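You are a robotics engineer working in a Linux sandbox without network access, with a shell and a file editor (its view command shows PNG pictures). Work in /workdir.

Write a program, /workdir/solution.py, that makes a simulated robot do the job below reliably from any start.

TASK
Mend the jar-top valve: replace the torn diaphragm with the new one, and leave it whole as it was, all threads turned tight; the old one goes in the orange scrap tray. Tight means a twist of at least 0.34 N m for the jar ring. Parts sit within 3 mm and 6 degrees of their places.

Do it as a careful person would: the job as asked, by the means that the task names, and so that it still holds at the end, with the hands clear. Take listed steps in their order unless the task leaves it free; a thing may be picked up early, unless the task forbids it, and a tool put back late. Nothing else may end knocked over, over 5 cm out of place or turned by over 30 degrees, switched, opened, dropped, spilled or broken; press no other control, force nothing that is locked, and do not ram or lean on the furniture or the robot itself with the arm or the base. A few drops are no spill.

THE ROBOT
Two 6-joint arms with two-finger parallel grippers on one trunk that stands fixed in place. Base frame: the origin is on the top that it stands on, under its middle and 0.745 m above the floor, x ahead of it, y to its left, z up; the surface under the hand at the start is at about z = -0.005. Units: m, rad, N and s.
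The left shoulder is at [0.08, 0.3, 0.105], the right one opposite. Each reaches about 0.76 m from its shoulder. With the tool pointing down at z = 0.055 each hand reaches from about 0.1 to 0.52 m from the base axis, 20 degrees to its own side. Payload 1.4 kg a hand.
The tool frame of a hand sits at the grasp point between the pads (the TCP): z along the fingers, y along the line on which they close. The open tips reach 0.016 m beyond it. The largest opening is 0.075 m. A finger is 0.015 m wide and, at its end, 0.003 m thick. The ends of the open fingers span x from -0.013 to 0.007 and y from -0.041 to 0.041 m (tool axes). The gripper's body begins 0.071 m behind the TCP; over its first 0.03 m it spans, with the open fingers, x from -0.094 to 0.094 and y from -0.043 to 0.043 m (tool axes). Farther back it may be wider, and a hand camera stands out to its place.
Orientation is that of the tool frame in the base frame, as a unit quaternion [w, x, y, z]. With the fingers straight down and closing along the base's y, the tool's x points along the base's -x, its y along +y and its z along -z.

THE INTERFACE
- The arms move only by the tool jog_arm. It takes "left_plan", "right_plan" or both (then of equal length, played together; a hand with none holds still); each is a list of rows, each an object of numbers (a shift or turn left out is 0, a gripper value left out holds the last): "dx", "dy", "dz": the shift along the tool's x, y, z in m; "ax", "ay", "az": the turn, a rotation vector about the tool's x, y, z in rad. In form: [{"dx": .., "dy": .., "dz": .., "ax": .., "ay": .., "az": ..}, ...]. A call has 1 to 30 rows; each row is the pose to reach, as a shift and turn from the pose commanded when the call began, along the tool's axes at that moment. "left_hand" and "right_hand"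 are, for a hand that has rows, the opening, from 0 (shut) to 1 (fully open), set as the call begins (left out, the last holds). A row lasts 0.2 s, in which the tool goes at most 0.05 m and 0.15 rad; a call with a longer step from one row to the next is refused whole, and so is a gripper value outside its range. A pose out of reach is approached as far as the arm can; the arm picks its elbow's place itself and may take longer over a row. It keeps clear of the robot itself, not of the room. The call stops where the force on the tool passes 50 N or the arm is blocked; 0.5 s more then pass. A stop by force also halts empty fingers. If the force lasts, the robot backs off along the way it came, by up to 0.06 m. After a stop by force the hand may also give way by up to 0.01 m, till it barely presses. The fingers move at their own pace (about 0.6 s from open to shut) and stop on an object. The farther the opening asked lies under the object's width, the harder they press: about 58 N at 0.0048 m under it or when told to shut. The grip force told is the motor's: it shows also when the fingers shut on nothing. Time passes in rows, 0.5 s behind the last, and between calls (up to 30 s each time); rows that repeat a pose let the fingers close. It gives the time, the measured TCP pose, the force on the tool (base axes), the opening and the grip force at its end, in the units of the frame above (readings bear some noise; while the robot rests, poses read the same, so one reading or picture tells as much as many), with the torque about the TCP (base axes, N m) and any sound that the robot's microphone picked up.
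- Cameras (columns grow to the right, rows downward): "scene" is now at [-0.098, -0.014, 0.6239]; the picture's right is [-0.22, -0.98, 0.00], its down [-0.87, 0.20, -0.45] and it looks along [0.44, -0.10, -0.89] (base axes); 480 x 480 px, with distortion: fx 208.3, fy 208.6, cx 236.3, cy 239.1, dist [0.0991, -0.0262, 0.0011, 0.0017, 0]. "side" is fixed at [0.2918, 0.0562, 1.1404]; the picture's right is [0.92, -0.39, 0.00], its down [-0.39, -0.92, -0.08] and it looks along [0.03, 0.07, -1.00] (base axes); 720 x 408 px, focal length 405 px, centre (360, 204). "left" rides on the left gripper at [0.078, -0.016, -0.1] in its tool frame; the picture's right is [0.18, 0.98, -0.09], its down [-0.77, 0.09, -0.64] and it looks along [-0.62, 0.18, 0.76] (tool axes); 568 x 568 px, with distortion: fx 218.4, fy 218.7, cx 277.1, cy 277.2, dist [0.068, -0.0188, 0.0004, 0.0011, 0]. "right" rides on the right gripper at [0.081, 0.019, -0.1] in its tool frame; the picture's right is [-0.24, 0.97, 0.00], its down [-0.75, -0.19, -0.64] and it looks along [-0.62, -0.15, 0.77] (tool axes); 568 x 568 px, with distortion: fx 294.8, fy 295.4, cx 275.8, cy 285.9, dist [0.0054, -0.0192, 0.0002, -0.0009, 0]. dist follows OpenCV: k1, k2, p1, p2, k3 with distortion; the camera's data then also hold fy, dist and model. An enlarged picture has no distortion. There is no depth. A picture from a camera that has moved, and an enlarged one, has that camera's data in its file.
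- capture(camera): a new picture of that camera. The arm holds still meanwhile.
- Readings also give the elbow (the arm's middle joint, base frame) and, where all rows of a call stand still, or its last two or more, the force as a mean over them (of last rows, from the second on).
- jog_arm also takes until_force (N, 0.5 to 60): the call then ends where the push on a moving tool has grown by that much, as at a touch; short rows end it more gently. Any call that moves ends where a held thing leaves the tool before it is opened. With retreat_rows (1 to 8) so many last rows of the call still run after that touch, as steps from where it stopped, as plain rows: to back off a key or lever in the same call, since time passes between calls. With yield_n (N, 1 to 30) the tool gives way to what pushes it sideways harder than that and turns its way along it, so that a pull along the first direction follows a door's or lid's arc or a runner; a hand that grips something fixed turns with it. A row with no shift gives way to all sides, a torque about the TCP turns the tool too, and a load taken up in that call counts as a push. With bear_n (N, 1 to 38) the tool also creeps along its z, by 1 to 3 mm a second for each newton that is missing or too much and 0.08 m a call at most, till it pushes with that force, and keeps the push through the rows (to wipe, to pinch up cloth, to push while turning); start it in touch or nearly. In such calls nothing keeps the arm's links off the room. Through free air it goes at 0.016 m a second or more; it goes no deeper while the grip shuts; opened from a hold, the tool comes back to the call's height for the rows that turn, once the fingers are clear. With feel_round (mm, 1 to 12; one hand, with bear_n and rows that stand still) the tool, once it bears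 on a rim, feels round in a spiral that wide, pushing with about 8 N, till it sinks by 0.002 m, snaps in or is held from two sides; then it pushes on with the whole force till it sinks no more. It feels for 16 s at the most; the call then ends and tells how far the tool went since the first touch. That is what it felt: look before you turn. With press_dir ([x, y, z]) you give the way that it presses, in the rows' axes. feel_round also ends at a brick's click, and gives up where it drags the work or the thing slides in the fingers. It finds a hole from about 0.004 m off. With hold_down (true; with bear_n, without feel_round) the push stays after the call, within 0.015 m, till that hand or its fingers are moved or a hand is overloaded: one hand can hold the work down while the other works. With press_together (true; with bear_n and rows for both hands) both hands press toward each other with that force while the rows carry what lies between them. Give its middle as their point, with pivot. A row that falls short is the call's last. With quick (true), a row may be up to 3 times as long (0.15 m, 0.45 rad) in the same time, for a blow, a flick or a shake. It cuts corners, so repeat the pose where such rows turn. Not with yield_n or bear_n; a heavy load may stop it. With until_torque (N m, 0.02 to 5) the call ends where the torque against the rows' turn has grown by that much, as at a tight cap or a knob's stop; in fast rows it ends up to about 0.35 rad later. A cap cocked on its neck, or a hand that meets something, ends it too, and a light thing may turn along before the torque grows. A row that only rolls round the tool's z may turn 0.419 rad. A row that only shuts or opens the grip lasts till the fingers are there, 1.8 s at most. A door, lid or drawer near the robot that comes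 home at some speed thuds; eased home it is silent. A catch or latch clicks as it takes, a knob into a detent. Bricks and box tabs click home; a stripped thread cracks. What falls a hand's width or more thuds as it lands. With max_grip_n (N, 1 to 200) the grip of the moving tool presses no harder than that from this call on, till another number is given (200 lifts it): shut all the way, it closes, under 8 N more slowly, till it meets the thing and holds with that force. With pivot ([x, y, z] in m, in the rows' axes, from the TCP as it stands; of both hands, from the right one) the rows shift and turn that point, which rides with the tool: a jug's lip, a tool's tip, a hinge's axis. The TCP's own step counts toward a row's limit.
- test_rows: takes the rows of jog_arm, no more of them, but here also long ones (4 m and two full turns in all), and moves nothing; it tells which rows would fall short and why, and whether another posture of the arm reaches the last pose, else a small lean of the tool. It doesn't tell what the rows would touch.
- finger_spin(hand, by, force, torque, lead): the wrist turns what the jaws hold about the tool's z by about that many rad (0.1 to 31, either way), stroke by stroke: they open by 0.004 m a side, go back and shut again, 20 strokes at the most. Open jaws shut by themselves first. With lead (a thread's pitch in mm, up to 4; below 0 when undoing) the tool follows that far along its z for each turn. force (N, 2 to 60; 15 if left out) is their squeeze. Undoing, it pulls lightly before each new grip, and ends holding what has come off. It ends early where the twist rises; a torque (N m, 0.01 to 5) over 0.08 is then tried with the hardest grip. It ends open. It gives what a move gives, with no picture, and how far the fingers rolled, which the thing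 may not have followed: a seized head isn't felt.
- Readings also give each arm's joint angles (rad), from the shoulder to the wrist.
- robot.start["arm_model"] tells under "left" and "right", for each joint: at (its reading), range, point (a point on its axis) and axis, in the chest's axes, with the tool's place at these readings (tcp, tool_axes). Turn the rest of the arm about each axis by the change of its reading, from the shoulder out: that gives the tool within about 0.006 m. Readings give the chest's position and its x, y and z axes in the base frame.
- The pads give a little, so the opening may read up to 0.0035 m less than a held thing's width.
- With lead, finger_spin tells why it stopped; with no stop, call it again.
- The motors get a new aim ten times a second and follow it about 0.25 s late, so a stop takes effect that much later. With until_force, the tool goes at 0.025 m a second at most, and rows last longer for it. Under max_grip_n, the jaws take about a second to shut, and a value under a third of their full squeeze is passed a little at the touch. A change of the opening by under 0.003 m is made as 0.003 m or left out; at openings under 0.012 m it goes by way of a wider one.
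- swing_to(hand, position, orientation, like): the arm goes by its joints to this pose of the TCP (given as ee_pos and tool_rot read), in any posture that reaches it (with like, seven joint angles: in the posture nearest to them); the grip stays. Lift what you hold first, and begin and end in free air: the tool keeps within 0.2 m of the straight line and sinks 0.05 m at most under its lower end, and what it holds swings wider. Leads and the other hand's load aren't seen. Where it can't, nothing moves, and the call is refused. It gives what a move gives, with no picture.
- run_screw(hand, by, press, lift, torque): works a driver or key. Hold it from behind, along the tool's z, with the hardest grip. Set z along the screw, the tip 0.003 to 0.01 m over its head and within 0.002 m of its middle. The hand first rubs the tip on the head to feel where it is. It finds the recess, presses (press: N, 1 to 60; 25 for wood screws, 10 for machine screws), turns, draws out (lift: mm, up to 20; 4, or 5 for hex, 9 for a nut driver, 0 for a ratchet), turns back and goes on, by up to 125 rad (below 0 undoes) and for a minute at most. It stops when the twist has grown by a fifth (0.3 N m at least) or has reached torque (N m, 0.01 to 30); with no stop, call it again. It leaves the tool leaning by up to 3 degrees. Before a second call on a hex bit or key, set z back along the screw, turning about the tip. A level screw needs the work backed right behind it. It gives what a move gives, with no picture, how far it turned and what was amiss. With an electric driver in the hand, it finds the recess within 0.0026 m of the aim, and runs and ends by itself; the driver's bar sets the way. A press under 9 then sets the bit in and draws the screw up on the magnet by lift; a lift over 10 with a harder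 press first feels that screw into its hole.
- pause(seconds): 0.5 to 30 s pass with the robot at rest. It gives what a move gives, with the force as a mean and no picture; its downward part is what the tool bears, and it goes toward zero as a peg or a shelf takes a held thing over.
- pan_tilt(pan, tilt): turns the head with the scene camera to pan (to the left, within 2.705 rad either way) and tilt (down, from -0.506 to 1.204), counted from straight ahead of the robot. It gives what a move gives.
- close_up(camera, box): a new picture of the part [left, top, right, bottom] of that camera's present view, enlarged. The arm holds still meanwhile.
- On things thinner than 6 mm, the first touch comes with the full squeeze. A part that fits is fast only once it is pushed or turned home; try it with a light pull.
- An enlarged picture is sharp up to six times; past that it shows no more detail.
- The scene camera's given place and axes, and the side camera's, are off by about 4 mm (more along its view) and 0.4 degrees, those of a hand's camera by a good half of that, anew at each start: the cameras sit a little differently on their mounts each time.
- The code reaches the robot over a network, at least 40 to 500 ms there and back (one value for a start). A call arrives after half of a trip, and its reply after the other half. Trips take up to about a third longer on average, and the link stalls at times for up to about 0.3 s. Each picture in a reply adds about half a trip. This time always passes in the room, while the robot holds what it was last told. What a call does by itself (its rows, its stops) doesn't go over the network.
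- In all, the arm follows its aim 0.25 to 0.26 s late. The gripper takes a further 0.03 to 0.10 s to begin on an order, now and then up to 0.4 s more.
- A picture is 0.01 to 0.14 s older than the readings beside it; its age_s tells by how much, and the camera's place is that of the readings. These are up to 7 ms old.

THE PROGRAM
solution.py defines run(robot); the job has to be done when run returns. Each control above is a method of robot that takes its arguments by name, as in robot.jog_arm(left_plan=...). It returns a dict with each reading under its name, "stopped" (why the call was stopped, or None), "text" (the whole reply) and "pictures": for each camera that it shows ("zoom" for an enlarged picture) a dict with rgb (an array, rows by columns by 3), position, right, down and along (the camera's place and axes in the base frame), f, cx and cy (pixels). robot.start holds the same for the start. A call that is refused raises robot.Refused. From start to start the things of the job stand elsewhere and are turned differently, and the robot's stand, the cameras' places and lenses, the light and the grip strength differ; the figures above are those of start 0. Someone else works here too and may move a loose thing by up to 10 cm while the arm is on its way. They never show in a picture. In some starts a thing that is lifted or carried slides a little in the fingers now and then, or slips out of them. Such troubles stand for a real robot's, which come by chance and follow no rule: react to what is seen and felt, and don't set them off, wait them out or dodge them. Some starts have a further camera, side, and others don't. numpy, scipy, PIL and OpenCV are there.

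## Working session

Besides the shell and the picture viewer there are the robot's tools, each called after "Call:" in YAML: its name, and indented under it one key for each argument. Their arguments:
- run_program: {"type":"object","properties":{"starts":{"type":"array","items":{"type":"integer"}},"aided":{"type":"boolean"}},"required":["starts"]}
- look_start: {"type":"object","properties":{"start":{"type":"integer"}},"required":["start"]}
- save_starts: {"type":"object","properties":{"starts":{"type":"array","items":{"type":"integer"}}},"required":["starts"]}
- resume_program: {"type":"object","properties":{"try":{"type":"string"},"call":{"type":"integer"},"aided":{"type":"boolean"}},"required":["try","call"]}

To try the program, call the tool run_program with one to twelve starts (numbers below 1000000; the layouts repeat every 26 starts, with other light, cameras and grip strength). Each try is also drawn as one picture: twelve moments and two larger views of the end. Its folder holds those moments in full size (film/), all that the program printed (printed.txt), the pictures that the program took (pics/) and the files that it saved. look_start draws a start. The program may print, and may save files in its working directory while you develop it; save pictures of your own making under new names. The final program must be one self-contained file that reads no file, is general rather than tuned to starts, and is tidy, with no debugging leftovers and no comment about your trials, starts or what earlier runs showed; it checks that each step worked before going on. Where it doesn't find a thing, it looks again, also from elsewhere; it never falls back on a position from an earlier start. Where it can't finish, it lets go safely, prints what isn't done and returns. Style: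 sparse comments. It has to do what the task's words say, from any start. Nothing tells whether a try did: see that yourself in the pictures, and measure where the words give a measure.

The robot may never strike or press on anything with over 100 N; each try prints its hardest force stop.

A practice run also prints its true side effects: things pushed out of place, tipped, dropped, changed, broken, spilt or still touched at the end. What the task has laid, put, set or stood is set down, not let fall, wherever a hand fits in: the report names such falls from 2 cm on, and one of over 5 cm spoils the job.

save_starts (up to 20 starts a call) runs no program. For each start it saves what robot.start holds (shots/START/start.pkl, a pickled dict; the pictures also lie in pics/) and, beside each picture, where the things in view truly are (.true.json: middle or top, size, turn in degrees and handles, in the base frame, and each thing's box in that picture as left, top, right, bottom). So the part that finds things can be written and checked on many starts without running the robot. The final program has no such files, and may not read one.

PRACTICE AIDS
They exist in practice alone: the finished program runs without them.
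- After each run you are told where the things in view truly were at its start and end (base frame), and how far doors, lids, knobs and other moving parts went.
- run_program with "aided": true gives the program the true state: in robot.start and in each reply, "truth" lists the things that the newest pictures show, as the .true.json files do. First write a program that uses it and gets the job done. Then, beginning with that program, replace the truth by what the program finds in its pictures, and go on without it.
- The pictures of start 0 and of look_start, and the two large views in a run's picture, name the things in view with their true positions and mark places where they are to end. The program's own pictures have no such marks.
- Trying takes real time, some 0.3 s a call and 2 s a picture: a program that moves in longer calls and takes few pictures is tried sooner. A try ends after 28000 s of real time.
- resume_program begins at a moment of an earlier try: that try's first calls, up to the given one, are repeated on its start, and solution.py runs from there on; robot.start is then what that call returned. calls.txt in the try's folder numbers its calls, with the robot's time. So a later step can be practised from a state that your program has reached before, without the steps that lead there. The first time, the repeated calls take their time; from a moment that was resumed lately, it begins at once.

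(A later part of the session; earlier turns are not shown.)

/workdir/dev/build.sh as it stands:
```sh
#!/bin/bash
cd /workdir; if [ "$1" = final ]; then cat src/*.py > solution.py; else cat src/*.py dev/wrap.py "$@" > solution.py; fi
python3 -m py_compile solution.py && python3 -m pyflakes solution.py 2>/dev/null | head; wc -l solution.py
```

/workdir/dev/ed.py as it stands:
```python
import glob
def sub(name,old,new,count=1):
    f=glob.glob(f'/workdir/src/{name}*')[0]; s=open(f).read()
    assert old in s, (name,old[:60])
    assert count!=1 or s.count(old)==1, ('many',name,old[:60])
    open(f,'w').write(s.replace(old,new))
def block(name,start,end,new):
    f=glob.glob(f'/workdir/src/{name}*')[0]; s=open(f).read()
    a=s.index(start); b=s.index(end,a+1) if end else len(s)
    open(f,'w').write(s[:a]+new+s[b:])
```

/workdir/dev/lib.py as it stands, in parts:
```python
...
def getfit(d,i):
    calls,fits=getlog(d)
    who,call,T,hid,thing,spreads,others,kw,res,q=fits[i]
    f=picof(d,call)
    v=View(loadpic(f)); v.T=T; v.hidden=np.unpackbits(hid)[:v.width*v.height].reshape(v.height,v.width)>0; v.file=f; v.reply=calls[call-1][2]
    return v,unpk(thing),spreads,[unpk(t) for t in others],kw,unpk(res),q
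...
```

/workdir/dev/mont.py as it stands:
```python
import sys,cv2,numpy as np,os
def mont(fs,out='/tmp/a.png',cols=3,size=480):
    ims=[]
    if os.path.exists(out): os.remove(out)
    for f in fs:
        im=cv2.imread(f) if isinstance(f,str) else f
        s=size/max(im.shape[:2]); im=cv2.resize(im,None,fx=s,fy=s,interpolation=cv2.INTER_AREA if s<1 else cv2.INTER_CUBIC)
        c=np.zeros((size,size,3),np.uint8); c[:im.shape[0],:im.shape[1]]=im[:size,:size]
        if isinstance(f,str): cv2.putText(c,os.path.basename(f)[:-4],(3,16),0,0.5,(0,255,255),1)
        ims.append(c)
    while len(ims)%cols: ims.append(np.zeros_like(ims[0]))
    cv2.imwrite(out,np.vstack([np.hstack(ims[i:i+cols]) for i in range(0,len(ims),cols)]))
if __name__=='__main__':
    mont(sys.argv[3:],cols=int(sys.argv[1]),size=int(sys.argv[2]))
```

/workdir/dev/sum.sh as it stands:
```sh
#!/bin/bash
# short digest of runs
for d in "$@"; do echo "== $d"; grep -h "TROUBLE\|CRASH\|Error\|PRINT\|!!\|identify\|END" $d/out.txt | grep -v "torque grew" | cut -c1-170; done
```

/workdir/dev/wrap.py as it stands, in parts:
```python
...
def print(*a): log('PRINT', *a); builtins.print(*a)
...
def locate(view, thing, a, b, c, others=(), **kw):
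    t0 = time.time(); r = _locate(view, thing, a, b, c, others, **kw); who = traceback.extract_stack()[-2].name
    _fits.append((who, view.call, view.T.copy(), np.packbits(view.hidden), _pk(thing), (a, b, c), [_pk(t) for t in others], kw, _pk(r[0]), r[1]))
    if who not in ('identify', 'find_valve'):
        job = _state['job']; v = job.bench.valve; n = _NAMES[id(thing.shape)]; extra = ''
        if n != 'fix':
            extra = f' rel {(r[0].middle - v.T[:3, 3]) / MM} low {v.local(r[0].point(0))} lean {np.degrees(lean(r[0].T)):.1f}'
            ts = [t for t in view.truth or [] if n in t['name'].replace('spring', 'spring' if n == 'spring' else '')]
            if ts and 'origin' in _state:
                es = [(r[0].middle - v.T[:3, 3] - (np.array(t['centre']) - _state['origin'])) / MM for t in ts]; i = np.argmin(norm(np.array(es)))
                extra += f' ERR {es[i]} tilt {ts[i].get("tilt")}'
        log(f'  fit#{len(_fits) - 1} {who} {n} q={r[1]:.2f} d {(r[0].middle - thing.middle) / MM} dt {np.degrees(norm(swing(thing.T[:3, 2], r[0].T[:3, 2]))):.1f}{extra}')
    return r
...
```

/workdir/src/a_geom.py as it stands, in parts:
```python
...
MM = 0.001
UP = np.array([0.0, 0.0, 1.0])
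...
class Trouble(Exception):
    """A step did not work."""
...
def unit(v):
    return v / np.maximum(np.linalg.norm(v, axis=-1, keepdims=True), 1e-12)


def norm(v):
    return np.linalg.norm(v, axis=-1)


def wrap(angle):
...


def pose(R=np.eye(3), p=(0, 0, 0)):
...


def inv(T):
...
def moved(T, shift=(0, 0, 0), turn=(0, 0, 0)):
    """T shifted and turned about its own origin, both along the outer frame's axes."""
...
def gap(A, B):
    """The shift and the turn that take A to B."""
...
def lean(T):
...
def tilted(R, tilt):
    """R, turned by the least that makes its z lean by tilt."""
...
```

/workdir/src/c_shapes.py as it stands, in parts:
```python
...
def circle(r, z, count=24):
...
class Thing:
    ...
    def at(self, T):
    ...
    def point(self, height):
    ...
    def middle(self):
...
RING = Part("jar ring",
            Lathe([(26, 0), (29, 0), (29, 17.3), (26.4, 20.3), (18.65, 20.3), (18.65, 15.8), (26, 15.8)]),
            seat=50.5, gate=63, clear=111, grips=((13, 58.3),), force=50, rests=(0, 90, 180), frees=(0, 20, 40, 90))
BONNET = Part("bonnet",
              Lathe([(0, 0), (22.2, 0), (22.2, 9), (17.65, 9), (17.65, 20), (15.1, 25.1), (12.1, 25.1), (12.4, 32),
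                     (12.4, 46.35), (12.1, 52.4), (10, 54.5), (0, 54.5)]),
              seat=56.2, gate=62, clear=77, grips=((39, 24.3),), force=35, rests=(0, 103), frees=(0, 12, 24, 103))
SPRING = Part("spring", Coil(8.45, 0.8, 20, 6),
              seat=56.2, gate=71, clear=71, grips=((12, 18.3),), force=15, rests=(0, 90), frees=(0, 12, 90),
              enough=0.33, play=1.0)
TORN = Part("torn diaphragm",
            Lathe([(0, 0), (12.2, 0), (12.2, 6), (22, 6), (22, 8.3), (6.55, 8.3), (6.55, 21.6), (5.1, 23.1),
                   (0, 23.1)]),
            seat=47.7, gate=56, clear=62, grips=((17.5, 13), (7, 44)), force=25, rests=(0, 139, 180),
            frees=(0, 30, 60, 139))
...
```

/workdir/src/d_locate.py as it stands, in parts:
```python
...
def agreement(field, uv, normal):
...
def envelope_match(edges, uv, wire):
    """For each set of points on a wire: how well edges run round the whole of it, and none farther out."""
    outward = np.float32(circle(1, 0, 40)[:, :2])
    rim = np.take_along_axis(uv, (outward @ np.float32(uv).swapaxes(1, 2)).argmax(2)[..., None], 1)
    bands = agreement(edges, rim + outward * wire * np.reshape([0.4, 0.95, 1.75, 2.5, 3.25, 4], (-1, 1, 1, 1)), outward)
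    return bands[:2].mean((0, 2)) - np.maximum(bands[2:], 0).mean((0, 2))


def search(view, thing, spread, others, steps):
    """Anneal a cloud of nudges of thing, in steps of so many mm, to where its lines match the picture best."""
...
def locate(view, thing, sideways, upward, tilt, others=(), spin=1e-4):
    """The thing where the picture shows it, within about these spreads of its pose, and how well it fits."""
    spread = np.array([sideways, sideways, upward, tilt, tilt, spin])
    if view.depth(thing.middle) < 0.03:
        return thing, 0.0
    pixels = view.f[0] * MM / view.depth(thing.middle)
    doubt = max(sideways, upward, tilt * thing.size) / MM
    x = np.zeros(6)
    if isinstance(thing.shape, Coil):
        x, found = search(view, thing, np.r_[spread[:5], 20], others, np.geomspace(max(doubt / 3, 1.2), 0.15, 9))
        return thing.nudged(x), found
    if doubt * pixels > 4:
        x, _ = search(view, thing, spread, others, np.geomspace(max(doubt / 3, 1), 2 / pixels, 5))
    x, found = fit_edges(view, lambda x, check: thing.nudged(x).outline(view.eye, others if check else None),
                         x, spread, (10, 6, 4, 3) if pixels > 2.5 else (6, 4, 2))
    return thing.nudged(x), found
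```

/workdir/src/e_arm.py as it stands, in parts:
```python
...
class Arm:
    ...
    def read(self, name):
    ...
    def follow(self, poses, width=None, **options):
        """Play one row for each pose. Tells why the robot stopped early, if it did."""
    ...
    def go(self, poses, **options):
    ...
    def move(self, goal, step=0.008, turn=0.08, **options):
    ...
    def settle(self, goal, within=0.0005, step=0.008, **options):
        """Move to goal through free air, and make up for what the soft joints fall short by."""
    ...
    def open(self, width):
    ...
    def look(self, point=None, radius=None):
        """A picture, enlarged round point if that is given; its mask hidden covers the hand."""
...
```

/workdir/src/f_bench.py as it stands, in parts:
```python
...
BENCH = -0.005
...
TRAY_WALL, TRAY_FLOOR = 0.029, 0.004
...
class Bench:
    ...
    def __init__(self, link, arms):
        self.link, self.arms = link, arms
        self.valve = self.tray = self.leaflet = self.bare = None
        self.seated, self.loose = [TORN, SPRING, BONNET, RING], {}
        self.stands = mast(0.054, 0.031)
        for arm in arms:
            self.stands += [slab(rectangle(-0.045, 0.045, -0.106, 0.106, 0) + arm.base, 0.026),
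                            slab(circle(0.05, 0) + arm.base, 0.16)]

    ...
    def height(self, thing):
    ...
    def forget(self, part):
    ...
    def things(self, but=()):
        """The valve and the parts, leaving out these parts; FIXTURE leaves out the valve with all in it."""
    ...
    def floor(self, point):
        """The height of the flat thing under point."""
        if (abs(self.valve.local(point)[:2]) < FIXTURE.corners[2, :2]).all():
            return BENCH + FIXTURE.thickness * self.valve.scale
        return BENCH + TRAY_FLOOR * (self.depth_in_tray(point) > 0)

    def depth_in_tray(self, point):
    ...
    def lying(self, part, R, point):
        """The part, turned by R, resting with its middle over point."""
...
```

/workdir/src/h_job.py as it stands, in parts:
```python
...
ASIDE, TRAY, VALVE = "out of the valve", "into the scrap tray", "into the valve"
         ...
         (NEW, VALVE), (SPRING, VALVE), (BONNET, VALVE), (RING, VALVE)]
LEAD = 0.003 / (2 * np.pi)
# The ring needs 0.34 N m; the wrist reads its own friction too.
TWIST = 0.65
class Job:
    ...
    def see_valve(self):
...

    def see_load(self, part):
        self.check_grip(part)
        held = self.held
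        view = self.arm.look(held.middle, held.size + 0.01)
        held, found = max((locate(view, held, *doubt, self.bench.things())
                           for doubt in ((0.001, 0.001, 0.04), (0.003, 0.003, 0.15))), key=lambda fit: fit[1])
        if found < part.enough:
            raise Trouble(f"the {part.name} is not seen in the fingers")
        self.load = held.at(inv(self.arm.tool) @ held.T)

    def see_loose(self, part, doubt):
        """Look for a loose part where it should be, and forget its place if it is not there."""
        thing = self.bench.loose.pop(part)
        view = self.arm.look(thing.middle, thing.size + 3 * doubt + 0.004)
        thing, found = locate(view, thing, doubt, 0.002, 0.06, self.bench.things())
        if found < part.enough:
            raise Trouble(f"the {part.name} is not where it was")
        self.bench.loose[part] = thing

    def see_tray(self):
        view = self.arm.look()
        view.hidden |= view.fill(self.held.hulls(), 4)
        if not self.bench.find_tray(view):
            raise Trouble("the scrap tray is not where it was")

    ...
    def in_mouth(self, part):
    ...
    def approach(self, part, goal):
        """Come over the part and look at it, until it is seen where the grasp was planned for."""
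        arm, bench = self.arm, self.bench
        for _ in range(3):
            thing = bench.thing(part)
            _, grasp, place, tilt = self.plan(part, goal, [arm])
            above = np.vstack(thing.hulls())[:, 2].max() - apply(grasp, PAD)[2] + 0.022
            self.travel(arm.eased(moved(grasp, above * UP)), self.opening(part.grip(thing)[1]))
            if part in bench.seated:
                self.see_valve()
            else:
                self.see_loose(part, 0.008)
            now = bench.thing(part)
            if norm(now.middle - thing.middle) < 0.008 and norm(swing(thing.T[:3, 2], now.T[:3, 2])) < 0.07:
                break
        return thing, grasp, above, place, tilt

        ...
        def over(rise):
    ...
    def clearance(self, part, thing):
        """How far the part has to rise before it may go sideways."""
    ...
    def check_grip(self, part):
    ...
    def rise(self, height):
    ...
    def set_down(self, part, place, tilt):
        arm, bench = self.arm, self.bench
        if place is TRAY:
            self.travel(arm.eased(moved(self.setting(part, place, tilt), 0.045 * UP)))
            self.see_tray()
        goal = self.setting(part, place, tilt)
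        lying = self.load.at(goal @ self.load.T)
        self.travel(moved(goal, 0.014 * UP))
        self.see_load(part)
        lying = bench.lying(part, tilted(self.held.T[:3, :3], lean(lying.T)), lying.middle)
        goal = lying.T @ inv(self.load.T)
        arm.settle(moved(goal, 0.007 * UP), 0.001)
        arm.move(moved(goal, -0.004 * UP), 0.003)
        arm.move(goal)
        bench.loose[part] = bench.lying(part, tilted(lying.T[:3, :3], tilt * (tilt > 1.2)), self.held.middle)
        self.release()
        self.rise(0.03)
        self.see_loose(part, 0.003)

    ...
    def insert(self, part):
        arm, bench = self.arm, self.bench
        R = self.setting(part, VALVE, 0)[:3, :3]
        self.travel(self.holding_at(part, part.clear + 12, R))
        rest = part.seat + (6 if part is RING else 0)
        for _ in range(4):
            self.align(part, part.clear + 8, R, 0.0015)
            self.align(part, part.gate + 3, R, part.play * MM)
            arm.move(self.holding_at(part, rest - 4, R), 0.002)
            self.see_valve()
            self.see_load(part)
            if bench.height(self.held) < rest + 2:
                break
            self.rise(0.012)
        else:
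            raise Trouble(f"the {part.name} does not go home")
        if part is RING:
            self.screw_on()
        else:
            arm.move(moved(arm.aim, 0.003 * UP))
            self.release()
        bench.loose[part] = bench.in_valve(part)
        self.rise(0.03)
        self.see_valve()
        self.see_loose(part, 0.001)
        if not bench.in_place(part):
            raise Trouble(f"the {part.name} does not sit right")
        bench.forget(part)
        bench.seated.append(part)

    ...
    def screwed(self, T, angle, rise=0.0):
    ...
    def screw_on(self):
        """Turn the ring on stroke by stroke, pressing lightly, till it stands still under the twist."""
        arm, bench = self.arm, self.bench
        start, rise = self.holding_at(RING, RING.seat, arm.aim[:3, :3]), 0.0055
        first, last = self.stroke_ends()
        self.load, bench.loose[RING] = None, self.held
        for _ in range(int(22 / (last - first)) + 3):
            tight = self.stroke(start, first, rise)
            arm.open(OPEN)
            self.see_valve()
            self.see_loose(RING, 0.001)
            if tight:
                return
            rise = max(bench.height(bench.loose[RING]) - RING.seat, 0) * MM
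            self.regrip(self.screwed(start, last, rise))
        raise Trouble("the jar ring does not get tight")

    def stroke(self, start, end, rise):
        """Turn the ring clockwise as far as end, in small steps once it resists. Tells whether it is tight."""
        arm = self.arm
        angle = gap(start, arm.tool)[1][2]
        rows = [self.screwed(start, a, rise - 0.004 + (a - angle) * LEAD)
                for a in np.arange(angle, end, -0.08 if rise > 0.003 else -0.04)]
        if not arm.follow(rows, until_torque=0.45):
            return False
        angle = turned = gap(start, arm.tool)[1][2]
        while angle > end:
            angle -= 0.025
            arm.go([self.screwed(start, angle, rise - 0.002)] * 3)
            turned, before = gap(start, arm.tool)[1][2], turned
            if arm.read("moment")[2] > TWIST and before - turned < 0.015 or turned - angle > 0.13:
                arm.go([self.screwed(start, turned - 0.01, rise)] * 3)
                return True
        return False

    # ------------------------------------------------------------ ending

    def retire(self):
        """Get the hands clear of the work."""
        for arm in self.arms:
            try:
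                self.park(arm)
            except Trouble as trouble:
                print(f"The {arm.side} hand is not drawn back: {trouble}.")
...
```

```bash
cd /workdir && cat > /tmp/t26.py <<'E'
import sys; sys.path.insert(0,'/workdir/dev')
import lib
from lib import *
cases=[]
for d in ['runs/016_start1']+sorted(glob.glob('runs/019_*')):
    seen=set(); k={}
    for l in open(d+'/out.txt'):
        m=re.search(r'\[(\d+)\] +fit#(\d+) (\S+) spring.*rel \[(.*?)\].*ERR \[(.*?)\] tilt (\d+)',l)
        if m and m[1] not in seen:
            seen.add(m[1]); e=np.array(m[5].split(),float)*MM; rel=np.array(m[4].split(),float)
            loose=m[3]=='see_loose'
            if norm(e)<0.02 and int(m[6])<6 and (loose or norm(rel[:2])<8):
                k[loose]=k.get(loose,0)+1
                if k[loose] in (2,3): cases.append((d,int(m[2]),loose,e,int(m[6])))
def variant(inner,outer,K=40,sides=False):
    def f(edges,uv,wire):
        outward = np.float32(circle(1, 0, K)[:, :2])
        rim = np.take_along_axis(uv, (outward @ np.float32(uv).swapaxes(1, 2)).argmax(2)[..., None], 1)
        b = agreement(edges, rim + outward * wire * np.reshape(inner+outer, (-1, 1, 1, 1)), outward)
        return W*(b[:len(inner)].mean((0, 2)) - N*np.maximum(b[len(inner):], 0).mean((0, 2)))
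    return f
D=np.arange(-9,12.1,3)
for name,W,N,f in (('old',1,1,variant([.4,.95],[1.75,2.5,3.25,4])),('tight',1,1,variant([.85],[1.5,1.9,2.5,3.5])),('tight2',2,1.5,variant([.85],[1.4,1.7,2.3,3.3]))):
  lib.envelope_match=f; print(name,D)
  for d,i,loose,e,tl in cases:
    v,t,sp,o,kw,res,q=getfit(d,i)
    ray=unit(res.middle-v.eye); mid=res.middle-ray*e[2]/ray[2]
    ss=[]
    for dd in D:
        t=res.at(pose(tilted(res.T[:3,:3],0),mid+ray*dd*MM-UP*10*res.scale))
        ss.append(search(v,t,np.array([.0007,.0007,.00005,.08,.08,20]),o,np.geomspace(1.,.15,6))[1])
    print(d[-10:],str(i).rjust(3),'loose' if loose else 'held ',np.round(np.array(ss)*100).astype(int),D[np.argmax(ss)])
E
time python3 /tmp/t26.py
```

```text
old [-9. -6. -3.  0.  3.  6.  9. 12.]
016_start1  48 loose [59 59 73 77 73 69 71 71] 0.0
016_start1  49 loose [37 45 61 61 60 65 62 51] 6.0
016_start1  52 held  [29 33 38 43 43 46 46 45] 9.0
016_start1  54 held  [30 38 45 49 43 45 46 42] 0.0
019_start0  69 loose [54 61 70 72 71 67 70 66] 0.0
019_start0  70 loose [37 50 57 56 54 63 58 59] 6.0
019_start0  74 held  [32 34 38 43 41 44 48 46] 9.0
019_start0  77 held  [38 37 39 45 45 49 52 47] 9.0
019_start2  76 loose [52 61 65 70 69 63 66 64] 0.0
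019_start2  77 loose [31 34 46 52 53 56 61 56] 9.0
019_start2  81 held  [27 27 32 38 39 45 42 45] 6.0
019_start2  84 held  [28 26 32 35 35 40 37 39] 6.0
019_start3  65 loose [48 63 70 68 59 59 61 54] -3.0
019_start3  66 loose [39 52 59 50 58 61 54 58] 6.0
019_start3  70 held  [30 30 35 44 40 36 41 44] 0.0
019_start3  73 held  [31 34 39 49 47 41 49 47] 9.0
019_start4  74 loose [57 64 71 71 69 68 67 61] -3.0
019_start4  75 loose [43 58 63 63 65 70 60 59] 6.0
019_start4  82 held  [39 42 47 50 53 54 55 53] 9.0
019_start4  85 held  [40 43 48 49 50 52 52 52] 12.0
tight [-9. -6. -3.  0.  3.  6.  9. 12.]
016_start1  48 loose [57 60 69 81 73 69 72 66] 0.0
016_start1  49 loose [34 39 58 69 56 68 66 58] 0.0
016_start1  52 held  [28 30 41 46 46 42 47 43] 9.0
016_start1  54 held  [33 37 43 52 43 45 52 42] 9.0
019_start0  69 loose [54 58 70 77 73 71 72 67] 0.0
019_start0  70 loose [33 47 57 63 56 69 63 59] 6.0
019_start0  74 held  [35 36 39 49 43 40 54 50] 9.0
019_start0  77 held  [43 41 44 53 49 50 61 54] 9.0
019_start2  76 loose [51 60 61 73 70 62 65 64] 0.0
019_start2  77 loose [31 32 46 58 62 63 66 55] 9.0
019_start2  81 held  [29 34 37 38 41 58 52 45] 6.0
019_start2  84 held  [28 30 39 35 37 52 49 43] 6.0
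019_start3  65 loose [46 59 70 70 56 57 58 55] 0.0
019_start3  66 loose [39 50 61 57 57 57 57 59] -3.0
019_start3  70 held  [30 34 34 44 46 36 47 47] 12.0
019_start3  73 held  [33 38 43 49 54 45 50 53] 3.0
019_start4  74 loose [55 58 71 74 69 67 65 63] 0.0
019_start4  75 loose [40 54 62 66 67 75 60 62] 6.0
019_start4  82 held  [40 43 50 49 53 57 61 50] 9.0
019_start4  85 held  [44 45 45 45 50 53 52 52] 6.0
tight2 [-9. -6. -3.  0.  3.  6.  9. 12.]
016_start1  48 loose [ 78  82  96 114 100  93  90  83] 0.0
016_start1  49 loose [ 47  63  92 105  88  94  94  63] 0.0
016_start1  52 held  [50 53 68 71 73 69 71 59] 3.0
016_start1  54 held  [46 60 77 78 68 71 77 54] 0.0
019_start0  69 loose [ 84  90 101 109 103 102 102  95] 0.0
019_start0  70 loose [ 74  78  90 102  94 101  92  73] 0.0
019_start0  74 held  [69 56 68 86 78 75 85 79] 0.0
019_start0  77 held  [ 79  64  77  97  86  73 103  83] 9.0
019_start2  76 loose [ 78  89  95 105 102  94  88  84] 0.0
019_start2  77 loose [ 60  62  67  91 100 103  94  69] 6.0
019_start2  81 held  [ 48  63  77  85  72 108  99  74] 6.0
019_start2  84 held  [50 77 71 75 82 99 83 74] 6.0
019_start3  65 loose [68 83 94 92 79 82 73 56] -3.0
019_start3  66 loose [60 78 91 75 82 78 71 69] -3.0
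019_start3  70 held  [65 53 54 79 82 69 78 75] 3.0
019_start3  73 held  [77 59 65 93 93 77 80 81] 0.0
019_start4  74 loose [ 84  85  97 106  95  90  89  77] 0.0
019_start4  75 loose [ 57  82  98 105 105 103  73  71] 0.0
019_start4  82 held  [ 64  79  93  78  77 103  97  80] 6.0
019_start4  85 held  [69 75 78 75 84 89 94 78] 9.0
real	1m26.475s
user	1m21.032s
sys	0m8.224s
```

```bash
cd /workdir && python3 - <<'E'
import sys,pickle; sys.path.insert(0,'dev')
from ed import *
sub('d','[0.4, 0.95, 1.75, 2.5, 3.25, 4]','[0.85, 1.5, 1.9, 2.5, 3.5]')
sub('d','bands[:2].mean((0, 2)) - np.maximum(bands[2:], 0).mean((0, 2))','bands[0].mean(1) - np.maximum(bands[1:], 0).mean((0, 2))')
sub('d','''        x, found = search(view, thing, np.r_[spread[:5], 20], others, np.geomspace(max(doubt / 3, 1.2), 0.15, 9))
''','''        # One picture does not tell a coil's distance, so it may only shift the way that is more in doubt.
        spread[[2] if sideways > upward else [0, 1]], spread[5] = 0.0002, 20
        x, found = search(view, thing, spread, others, np.geomspace(max(doubt / 3, 1.2), 0.15, 9))
''')
sub('c','seat=50.5, gate=63, clear=111, grips=((13, 58.3),), force=50','seat=49.5, gate=63, clear=111, grips=((13.5, 58.3),), force=55')
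block('h','    def see_load(','    def see_tray','''    def see_load(self, part, slid=0.003):
        """Find how the part sits in the fingers; it may have slid or swung since it was last seen."""
        self.check_grip(part)
        view, others = self.arm.look(self.held.middle, self.held.size + 0.01), self.bench.things()
        still, swung = (locate(view, self.held, 0.002, slid, tilt, others) for tilt in (0.015, 0.2))
        held, found = swung if swung[1] > still[1] + 0.04 else still
        if found < part.enough:
            raise Trouble(f"the {part.name} is not seen in the fingers")
        self.load = held.at(inv(self.arm.tool) @ held.T)

    def see_part(self, part, doubt):
        """Look for the part where it should lie, and forget its place if it is not there."""
        thing = self.bench.thing(part)
        self.bench.forget(part)
        view, others = self.arm.look(thing.middle, thing.size + 3 * doubt + 0.004), self.bench.things()
        still, tipped = (locate(view, thing, doubt, 0.0018, tilt, others) for tilt in (0.015, 0.25))
        thing, found = tipped if tipped[1] > still[1] + 0.04 else still
        if found < part.enough:
            raise Trouble(f"the {part.name} is not where it was")
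        self.bench.loose[part] = thing

''')
s=open('src/h_job.py').read().replace('see_loose(','see_part('); open('src/h_job.py','w').write(s)
sub('h','''        if part in bench.seated:
            self.see_valve()
        else:
            self.see_part(part, 0.002)
        arm.settle(over(0), 0.0007)''','''        if self.in_mouth(part):
            self.see_valve()
        self.see_part(part, 0.002)
        arm.settle(over(0), 0.0007)''')
sub('h','''        self.check_grip(part)
        self.rise(self.clearance(part, self.held))
        self.see_load(part)
        return''','''        self.see_load(part, 0.001)
        self.rise(self.clearance(part, self.held))
        self.check_grip(part)
        return''')
sub('h','''        arm.move(moved(goal, -0.004 * UP), 0.003)
        arm.move(goal)
''','''        arm.move(moved(goal, -0.004 * UP), 0.003)
        if place is not TRAY:
            bench.touches.append(self.held.middle - UP * (lying.middle[2] - bench.floor(lying.middle)))
        arm.move(goal)
''')
sub('f','''        self.seated, self.loose = [TORN, SPRING, BONNET, RING], {}''','''        self.seated, self.loose, self.touches = [TORN, SPRING, BONNET, RING], {}, []''')
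sub('f','''        """The height of the flat thing under point."""''','''        """The height of the flat thing under point; of the bench, as it was felt near there."""''')
sub('f','''        return BENCH + TRAY_FLOOR * (self.depth_in_tray(point) > 0)''','''        if self.depth_in_tray(point) > 0:
            return BENCH + TRAY_FLOOR
        weights = [1 / (0.01 + norm((touch - point)[:2])) ** 3 for touch in self.touches]
        return np.average([BENCH] + [touch[2] for touch in self.touches], weights=[0.12 ** -3] + weights)''')
sub('h','''rest = part.seat + (6 if part is RING else 0)''','''rest = part.seat + (THREAD if part is RING else 0)''')
sub('h','''            self.see_valve()
            self.see_load(part)
            if bench.height(self.held) < rest + 2:
                break''','''            self.see_valve()
            reached = bench.height(self.held)
            self.see_load(part)
            if max(reached, bench.height(self.held)) < rest + 2.5 and lean(self.held.T) < 0.16 * part.play:
                break''')
sub('h','''LEAD = 0.003 / (2 * np.pi)
''','''THREAD, LEAD = 6.5, 0.003 / (2 * np.pi)
''')
sub('h','arm.aim[:3, :3]), 0.0055','arm.aim[:3, :3]), THREAD * MM')
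block('h','    def stroke(self','    # ------------------------------------------------------------ ending','''    def stroke(self, start, end, rise):
        """Turn the ring clockwise as far as end, near its seat in small steps. Tells whether it is tight."""
        arm = self.arm
        begin = gap(start, arm.aim)[1][2]

        def turned(angle):
            return self.screwed(start, angle, rise + (angle - begin) * LEAD - 0.003)

        runs_to = max(end, begin - (rise - 0.0007) / LEAD)
        arm.follow([turned(angle) for angle in np.arange(begin, runs_to, -0.08)], until_torque=0.4)
        angle, twists = gap(start, arm.aim)[1][2], [0.0] * 20
        while angle > end + 0.08:
            angle -= 0.025 if twists[-1] > 0.3 else 0.07
            arm.go([turned(angle)] * 2)
            twists.append(arm.read("moment")[2])
            slipping = norm(gap(arm.aim, arm.tool)[0][:2]) > 0.004 or min(twists[-20:]) > 0.5
            if slipping or min(twists[-2:]) > TWIST - 0.15 and twists[-1] > TWIST:
                arm.go([turned(gap(start, arm.tool)[1][2] - 0.01)] * 2)
                return twists[-1] > 0.5
        return False

''')
s=open('dev/wrap.py').read()
s=s.replace("who = traceback.extract_stack()[-2].name","who = [f.name for f in traceback.extract_stack()[:-1] if f.name[0] != '<'][-1]")
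open('dev/wrap.py','w').write(s)
E
dev/build.sh
```

```text
1658 solution.py
```

Call:
run_program:
  starts: [2,5,6,7,8,9,10,11]
  aided: true

```text
start 2: the program ran to its end; ended at 841 s after 470 calls; force stops 0; side effects: none; picture: runs/020_start2/film.png
truly, at the start (base frame, m): new diaphragm middle [0.593, -0.22, 0.006], turned 0.0 degrees; valve bonnet middle [0.294, 0.145, 0.073], turned -86.0 degrees; jar ring middle [0.294, 0.145, 0.052], turned -86.0 degrees; orange scrap tray top [0.306, -0.111, -0.002], turned -2.0 degrees; scrap tray middle [0.306, -0.111, 0.009], turned -2.0 degrees; leaflet middle [0.609, 0.126, 0.125], turned -89.0 degrees
truly, at the end (base frame, m): new diaphragm middle [0.295, 0.145, 0.051], turned 74.0 degrees; valve bonnet middle [0.294, 0.144, 0.073], turned -86.0 degrees; jar ring middle [0.294, 0.145, 0.052], turned -77.0 degrees; torn diaphragm middle [0.305, -0.112, 0.01], turned -59.0 degrees; orange scrap tray top [0.306, -0.111, -0.002], turned -2.0 degrees; scrap tray middle [0.306, -0.111, 0.009], turned -2.0 degrees; leaflet middle [0.609, 0.126, 0.125], turned -89.0 degrees

start 5: the program ran to its end; ended at 752 s after 513 calls; force stops 0; side effects: none; picture: runs/020_start5/film.png
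truly, at the start (base frame, m): new diaphragm middle [0.021, -0.113, 0.004], turned -123.0 degrees; valve bonnet middle [0.318, 0.089, 0.077], turned -123.0 degrees; jar ring middle [0.318, 0.089, 0.054], turned -123.0 degrees; orange scrap tray top [0.162, -0.192, -0.004], turned -134.0 degrees; scrap tray middle [0.162, -0.192, 0.006], turned -134.0 degrees; leaflet middle [0.541, 0.036, 0.132], turned -123.0 degrees
truly, at the end (base frame, m): new diaphragm middle [0.318, 0.089, 0.053], turned -139.0 degrees; valve bonnet middle [0.317, 0.089, 0.077], turned -123.0 degrees; jar ring middle [0.318, 0.089, 0.054], turned 176.0 degrees; torn diaphragm middle [0.166, -0.193, 0.008], turned -167.0 degrees; orange scrap tray top [0.162, -0.192, -0.004], turned -135.0 degrees; scrap tray middle [0.162, -0.192, 0.006], turned -135.0 degrees; leaflet middle [0.541, 0.036, 0.132], turned -123.0 degrees

start 6: the program ran to its end; ended at 571 s after 385 calls; force stops 0; side effects: none; picture: runs/020_start6/film.png
truly, at the start (base frame, m): new diaphragm middle [0.179, 0.189, 0.012], turned -99.0 degrees; valve bonnet middle [0.293, 0.078, 0.087], turned -79.0 degrees; jar ring middle [0.293, 0.078, 0.065], turned 96.0 degrees; orange scrap tray top [0.366, -0.232, 0.003], turned -82.0 degrees; scrap tray middle [0.366, -0.232, 0.014], turned -82.0 degrees; leaflet middle [0.596, 0.242, 0.143], turned -80.0 degrees
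truly, at the end (base frame, m): new diaphragm middle [0.292, 0.078, 0.062], turned -128.0 degrees; valve bonnet middle [0.292, 0.078, 0.087], turned -79.0 degrees; jar ring middle [0.293, 0.078, 0.063], turned -55.0 degrees; torn diaphragm middle [0.364, -0.232, 0.016], turned -139.0 degrees; orange scrap tray top [0.366, -0.232, 0.003], turned -82.0 degrees; scrap tray middle [0.366, -0.232, 0.014], turned -82.0 degrees; leaflet middle [0.596, 0.242, 0.143], turned -80.0 degrees

start 7: the program ran to its end; ended at 828 s after 475 calls; force stops 0; side effects: none; picture: runs/020_start7/film.png
truly, at the start (base frame, m): new diaphragm middle [0.274, 0.126, 0.008], turned 90.0 degrees; valve bonnet middle [0.302, 0.064, 0.075], turned -120.0 degrees; jar ring middle [0.302, 0.064, 0.054], turned -120.0 degrees; orange scrap tray top [0.225, -0.176, 0.0], turned 156.0 degrees; scrap tray middle [0.225, -0.176, 0.011], turned 156.0 degrees; leaflet middle [0.53, 0.003, 0.137], turned -123.0 degrees
truly, at the end (base frame, m): new diaphragm middle [0.301, 0.063, 0.052], turned 90.0 degrees; valve bonnet middle [0.301, 0.064, 0.075], turned -120.0 degrees; jar ring middle [0.302, 0.064, 0.054], turned -154.0 degrees; torn diaphragm middle [0.226, -0.178, 0.012], turned -136.0 degrees; orange scrap tray top [0.225, -0.176, 0.0], turned 156.0 degrees; scrap tray middle [0.225, -0.176, 0.011], turned 156.0 degrees

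start 8: the program ran to its end; ended at 711 s after 435 calls; force stops 0; side effects: none; picture: runs/020_start8/film.png
truly, at the start (base frame, m): new diaphragm middle [0.443, 0.168, 0.006], turned 92.0 degrees; valve bonnet middle [0.352, 0.21, 0.075], turned -96.0 degrees; jar ring middle [0.352, 0.21, 0.054], turned 74.0 degrees; orange scrap tray top [0.326, -0.121, -0.001], turned -98.0 degrees; scrap tray middle [0.326, -0.121, 0.009], turned -98.0 degrees; leaflet middle [0.708, 0.203, 0.133], turned -94.0 degrees
truly, at the end (base frame, m): new diaphragm middle [0.352, 0.21, 0.052], turned 93.0 degrees; valve bonnet middle [0.351, 0.21, 0.075], turned -97.0 degrees; jar ring middle [0.352, 0.21, 0.053], turned -140.0 degrees; torn diaphragm middle [0.326, -0.122, 0.01], turned -111.0 degrees; orange scrap tray top [0.326, -0.121, -0.001], turned -98.0 degrees; scrap tray middle [0.326, -0.121, 0.009], turned -98.0 degrees

start 9: the program ran to its end; ended at 467 s after 363 calls; force stops 0; side effects: none; picture: runs/020_start9/film.png
truly, at the start (base frame, m): new diaphragm middle [0.068, 0.132, 0.009], turned 49.0 degrees; valve bonnet middle [0.312, 0.147, 0.08], turned -92.0 degrees; jar ring middle [0.312, 0.147, 0.059], turned 95.0 degrees; orange scrap tray top [0.3, -0.144, 0.001], turned -79.0 degrees; scrap tray middle [0.3, -0.144, 0.012], turned -79.0 degrees; leaflet middle [0.616, 0.065, 0.129], turned -80.0 degrees
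truly, at the end (base frame, m): new diaphragm middle [0.311, 0.148, 0.056], turned 77.0 degrees; valve spring middle [0.164, 0.262, 0.006], turned -125.0 degrees; valve bonnet middle [0.222, 0.055, 0.024], turned -91.0 degrees; jar ring middle [0.177, 0.13, 0.007], turned -103.0 degrees; torn diaphragm middle [0.3, -0.148, 0.013], turned 149.0 degrees; orange scrap tray top [0.3, -0.144, 0.001], turned -79.0 degrees; scrap tray middle [0.3, -0.144, 0.012], turned -79.0 degrees; leaflet middle [0.616, 0.065, 0.129], turned -80.0 degrees
Stopped: the left arm fell short. Not done: spring into the valve; bonnet into the valve; jar ring into the valve
The left hand is not drawn back: the left arm fell short.

start 10: the program ran to its end; ended at 466 s after 338 calls; force stops 0; side effects: none; picture: runs/020_start10/film.png
truly, at the start (base frame, m): new diaphragm middle [0.083, -0.038, 0.008], turned -94.0 degrees; valve bonnet middle [0.268, 0.263, 0.081], turned -88.0 degrees; jar ring middle [0.268, 0.263, 0.059], turned 99.0 degrees; orange scrap tray top [0.293, -0.018, 0.0], turned -78.0 degrees; leaflet middle [0.597, 0.264, 0.129], turned -91.0 degrees; scrap tray middle [0.293, -0.018, 0.01], turned -78.0 degrees
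truly, at the end (base frame, m): new diaphragm middle [0.268, 0.263, 0.056], turned -19.0 degrees; valve bonnet middle [0.268, 0.263, 0.081], turned -88.0 degrees; jar ring middle [0.268, 0.263, 0.058], turned -144.0 degrees; torn diaphragm middle [0.295, -0.021, 0.012], turned -133.0 degrees; orange scrap tray top [0.293, -0.018, 0.0], turned -78.0 degrees; leaflet middle [0.597, 0.264, 0.129], turned -91.0 degrees; scrap tray middle [0.293, -0.018, 0.01], turned -78.0 degrees

start 11: the program ran to its end; ended at 847 s after 430 calls; force stops 0; side effects: none; picture: runs/020_start11/film.png
truly, at the start (base frame, m): new diaphragm middle [0.418, -0.147, 0.004], turned -94.0 degrees; valve bonnet middle [0.242, 0.22, 0.072], turned -90.0 degrees; jar ring middle [0.242, 0.22, 0.051], turned -90.0 degrees; orange scrap tray top [0.257, -0.108, -0.003], turned -92.0 degrees; leaflet middle [0.498, 0.139, 0.135], turned -78.0 degrees; scrap tray middle [0.257, -0.108, 0.008], turned -92.0 degrees
truly, at the end (base frame, m): new diaphragm middle [0.243, 0.22, 0.049], turned -49.0 degrees; valve bonnet middle [0.242, 0.22, 0.072], turned -89.0 degrees; jar ring middle [0.242, 0.22, 0.051], turned -36.0 degrees; torn diaphragm middle [0.259, -0.112, 0.008], turned -104.0 degrees; orange scrap tray top [0.257, -0.108, -0.003], turned -92.0 degrees; scrap tray middle [0.257, -0.108, 0.008], turned -92.0 degrees; leaflet middle [0.498, 0.139, 0.135], turned -78.0 degrees
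```

```bash
cd /workdir && ls && wc -l src/*.py && dev/sum.sh runs/020_* | cut -c1-260 | head -120
```

```text
__pycache__
dev
old
pics
runs
shots
solution.py
src
start0
  109 src/a_geom.py
  133 src/b_view.py
  185 src/c_shapes.py
   80 src/d_locate.py
  257 src/e_arm.py
  237 src/f_bench.py
   88 src/g_plan.py
  504 src/h_job.py
 1593 total
== runs/020_start10
[8] < identify new diaphragm [ 81.3 -38.1   6.9] lean 1 q=0.68 
[338] END time 465.8 cpu 32
== runs/020_start11
[8] < identify new diaphragm [ 415.8 -148.6    7.2] lean 1 q=0.65 
[430] END time 846.9 cpu 38
== runs/020_start2
[8] < identify new diaphragm [ 599.1 -224.1    7.3] lean 1 q=0.61 
[470] END time 840.5 cpu 44
== runs/020_start5
[8] < identify new diaphragm [  16.5 -109.2    6.8] lean 1 q=0.73 
[513] END time 751.8 cpu 47
== runs/020_start6
[8] < identify new diaphragm [178.6 190.2   7.7] lean 0 q=0.68 
[385] END time 571.2 cpu 36
== runs/020_start7
[8] < identify new diaphragm [280.3 123.8   6.5] lean 4 q=0.63 
[475] END time 828.2 cpu 41
== runs/020_start8
[8] < identify new diaphragm [455.7 177.4   6.9] lean 1 q=0.66 
[435] END time 711.2 cpu 39
== runs/020_start9
[8] < identify new diaphragm [ 68.7 132.2   6. ] lean 1 q=0.68 
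[273] TROUBLE in insert the spring does not sit right
[357] TROUBLE in insert the spring does not go home
[359] !! jog_arm None None REACH
[359] TROUBLE in set_down the left arm fell short
[361] !! jog_arm None None REACH
[362] !! jog_arm None None REACH
[362] TROUBLE in find the left arm fell short
[362] PRINT Stopped: the left arm fell short. Not done: spring into the valve; bonnet into the valve; jar ring into the valve
[363] !! jog_arm None None REACH
[363] PRINT The left hand is not drawn back: the left arm fell short.
[363] END time 466.8 cpu 42
```

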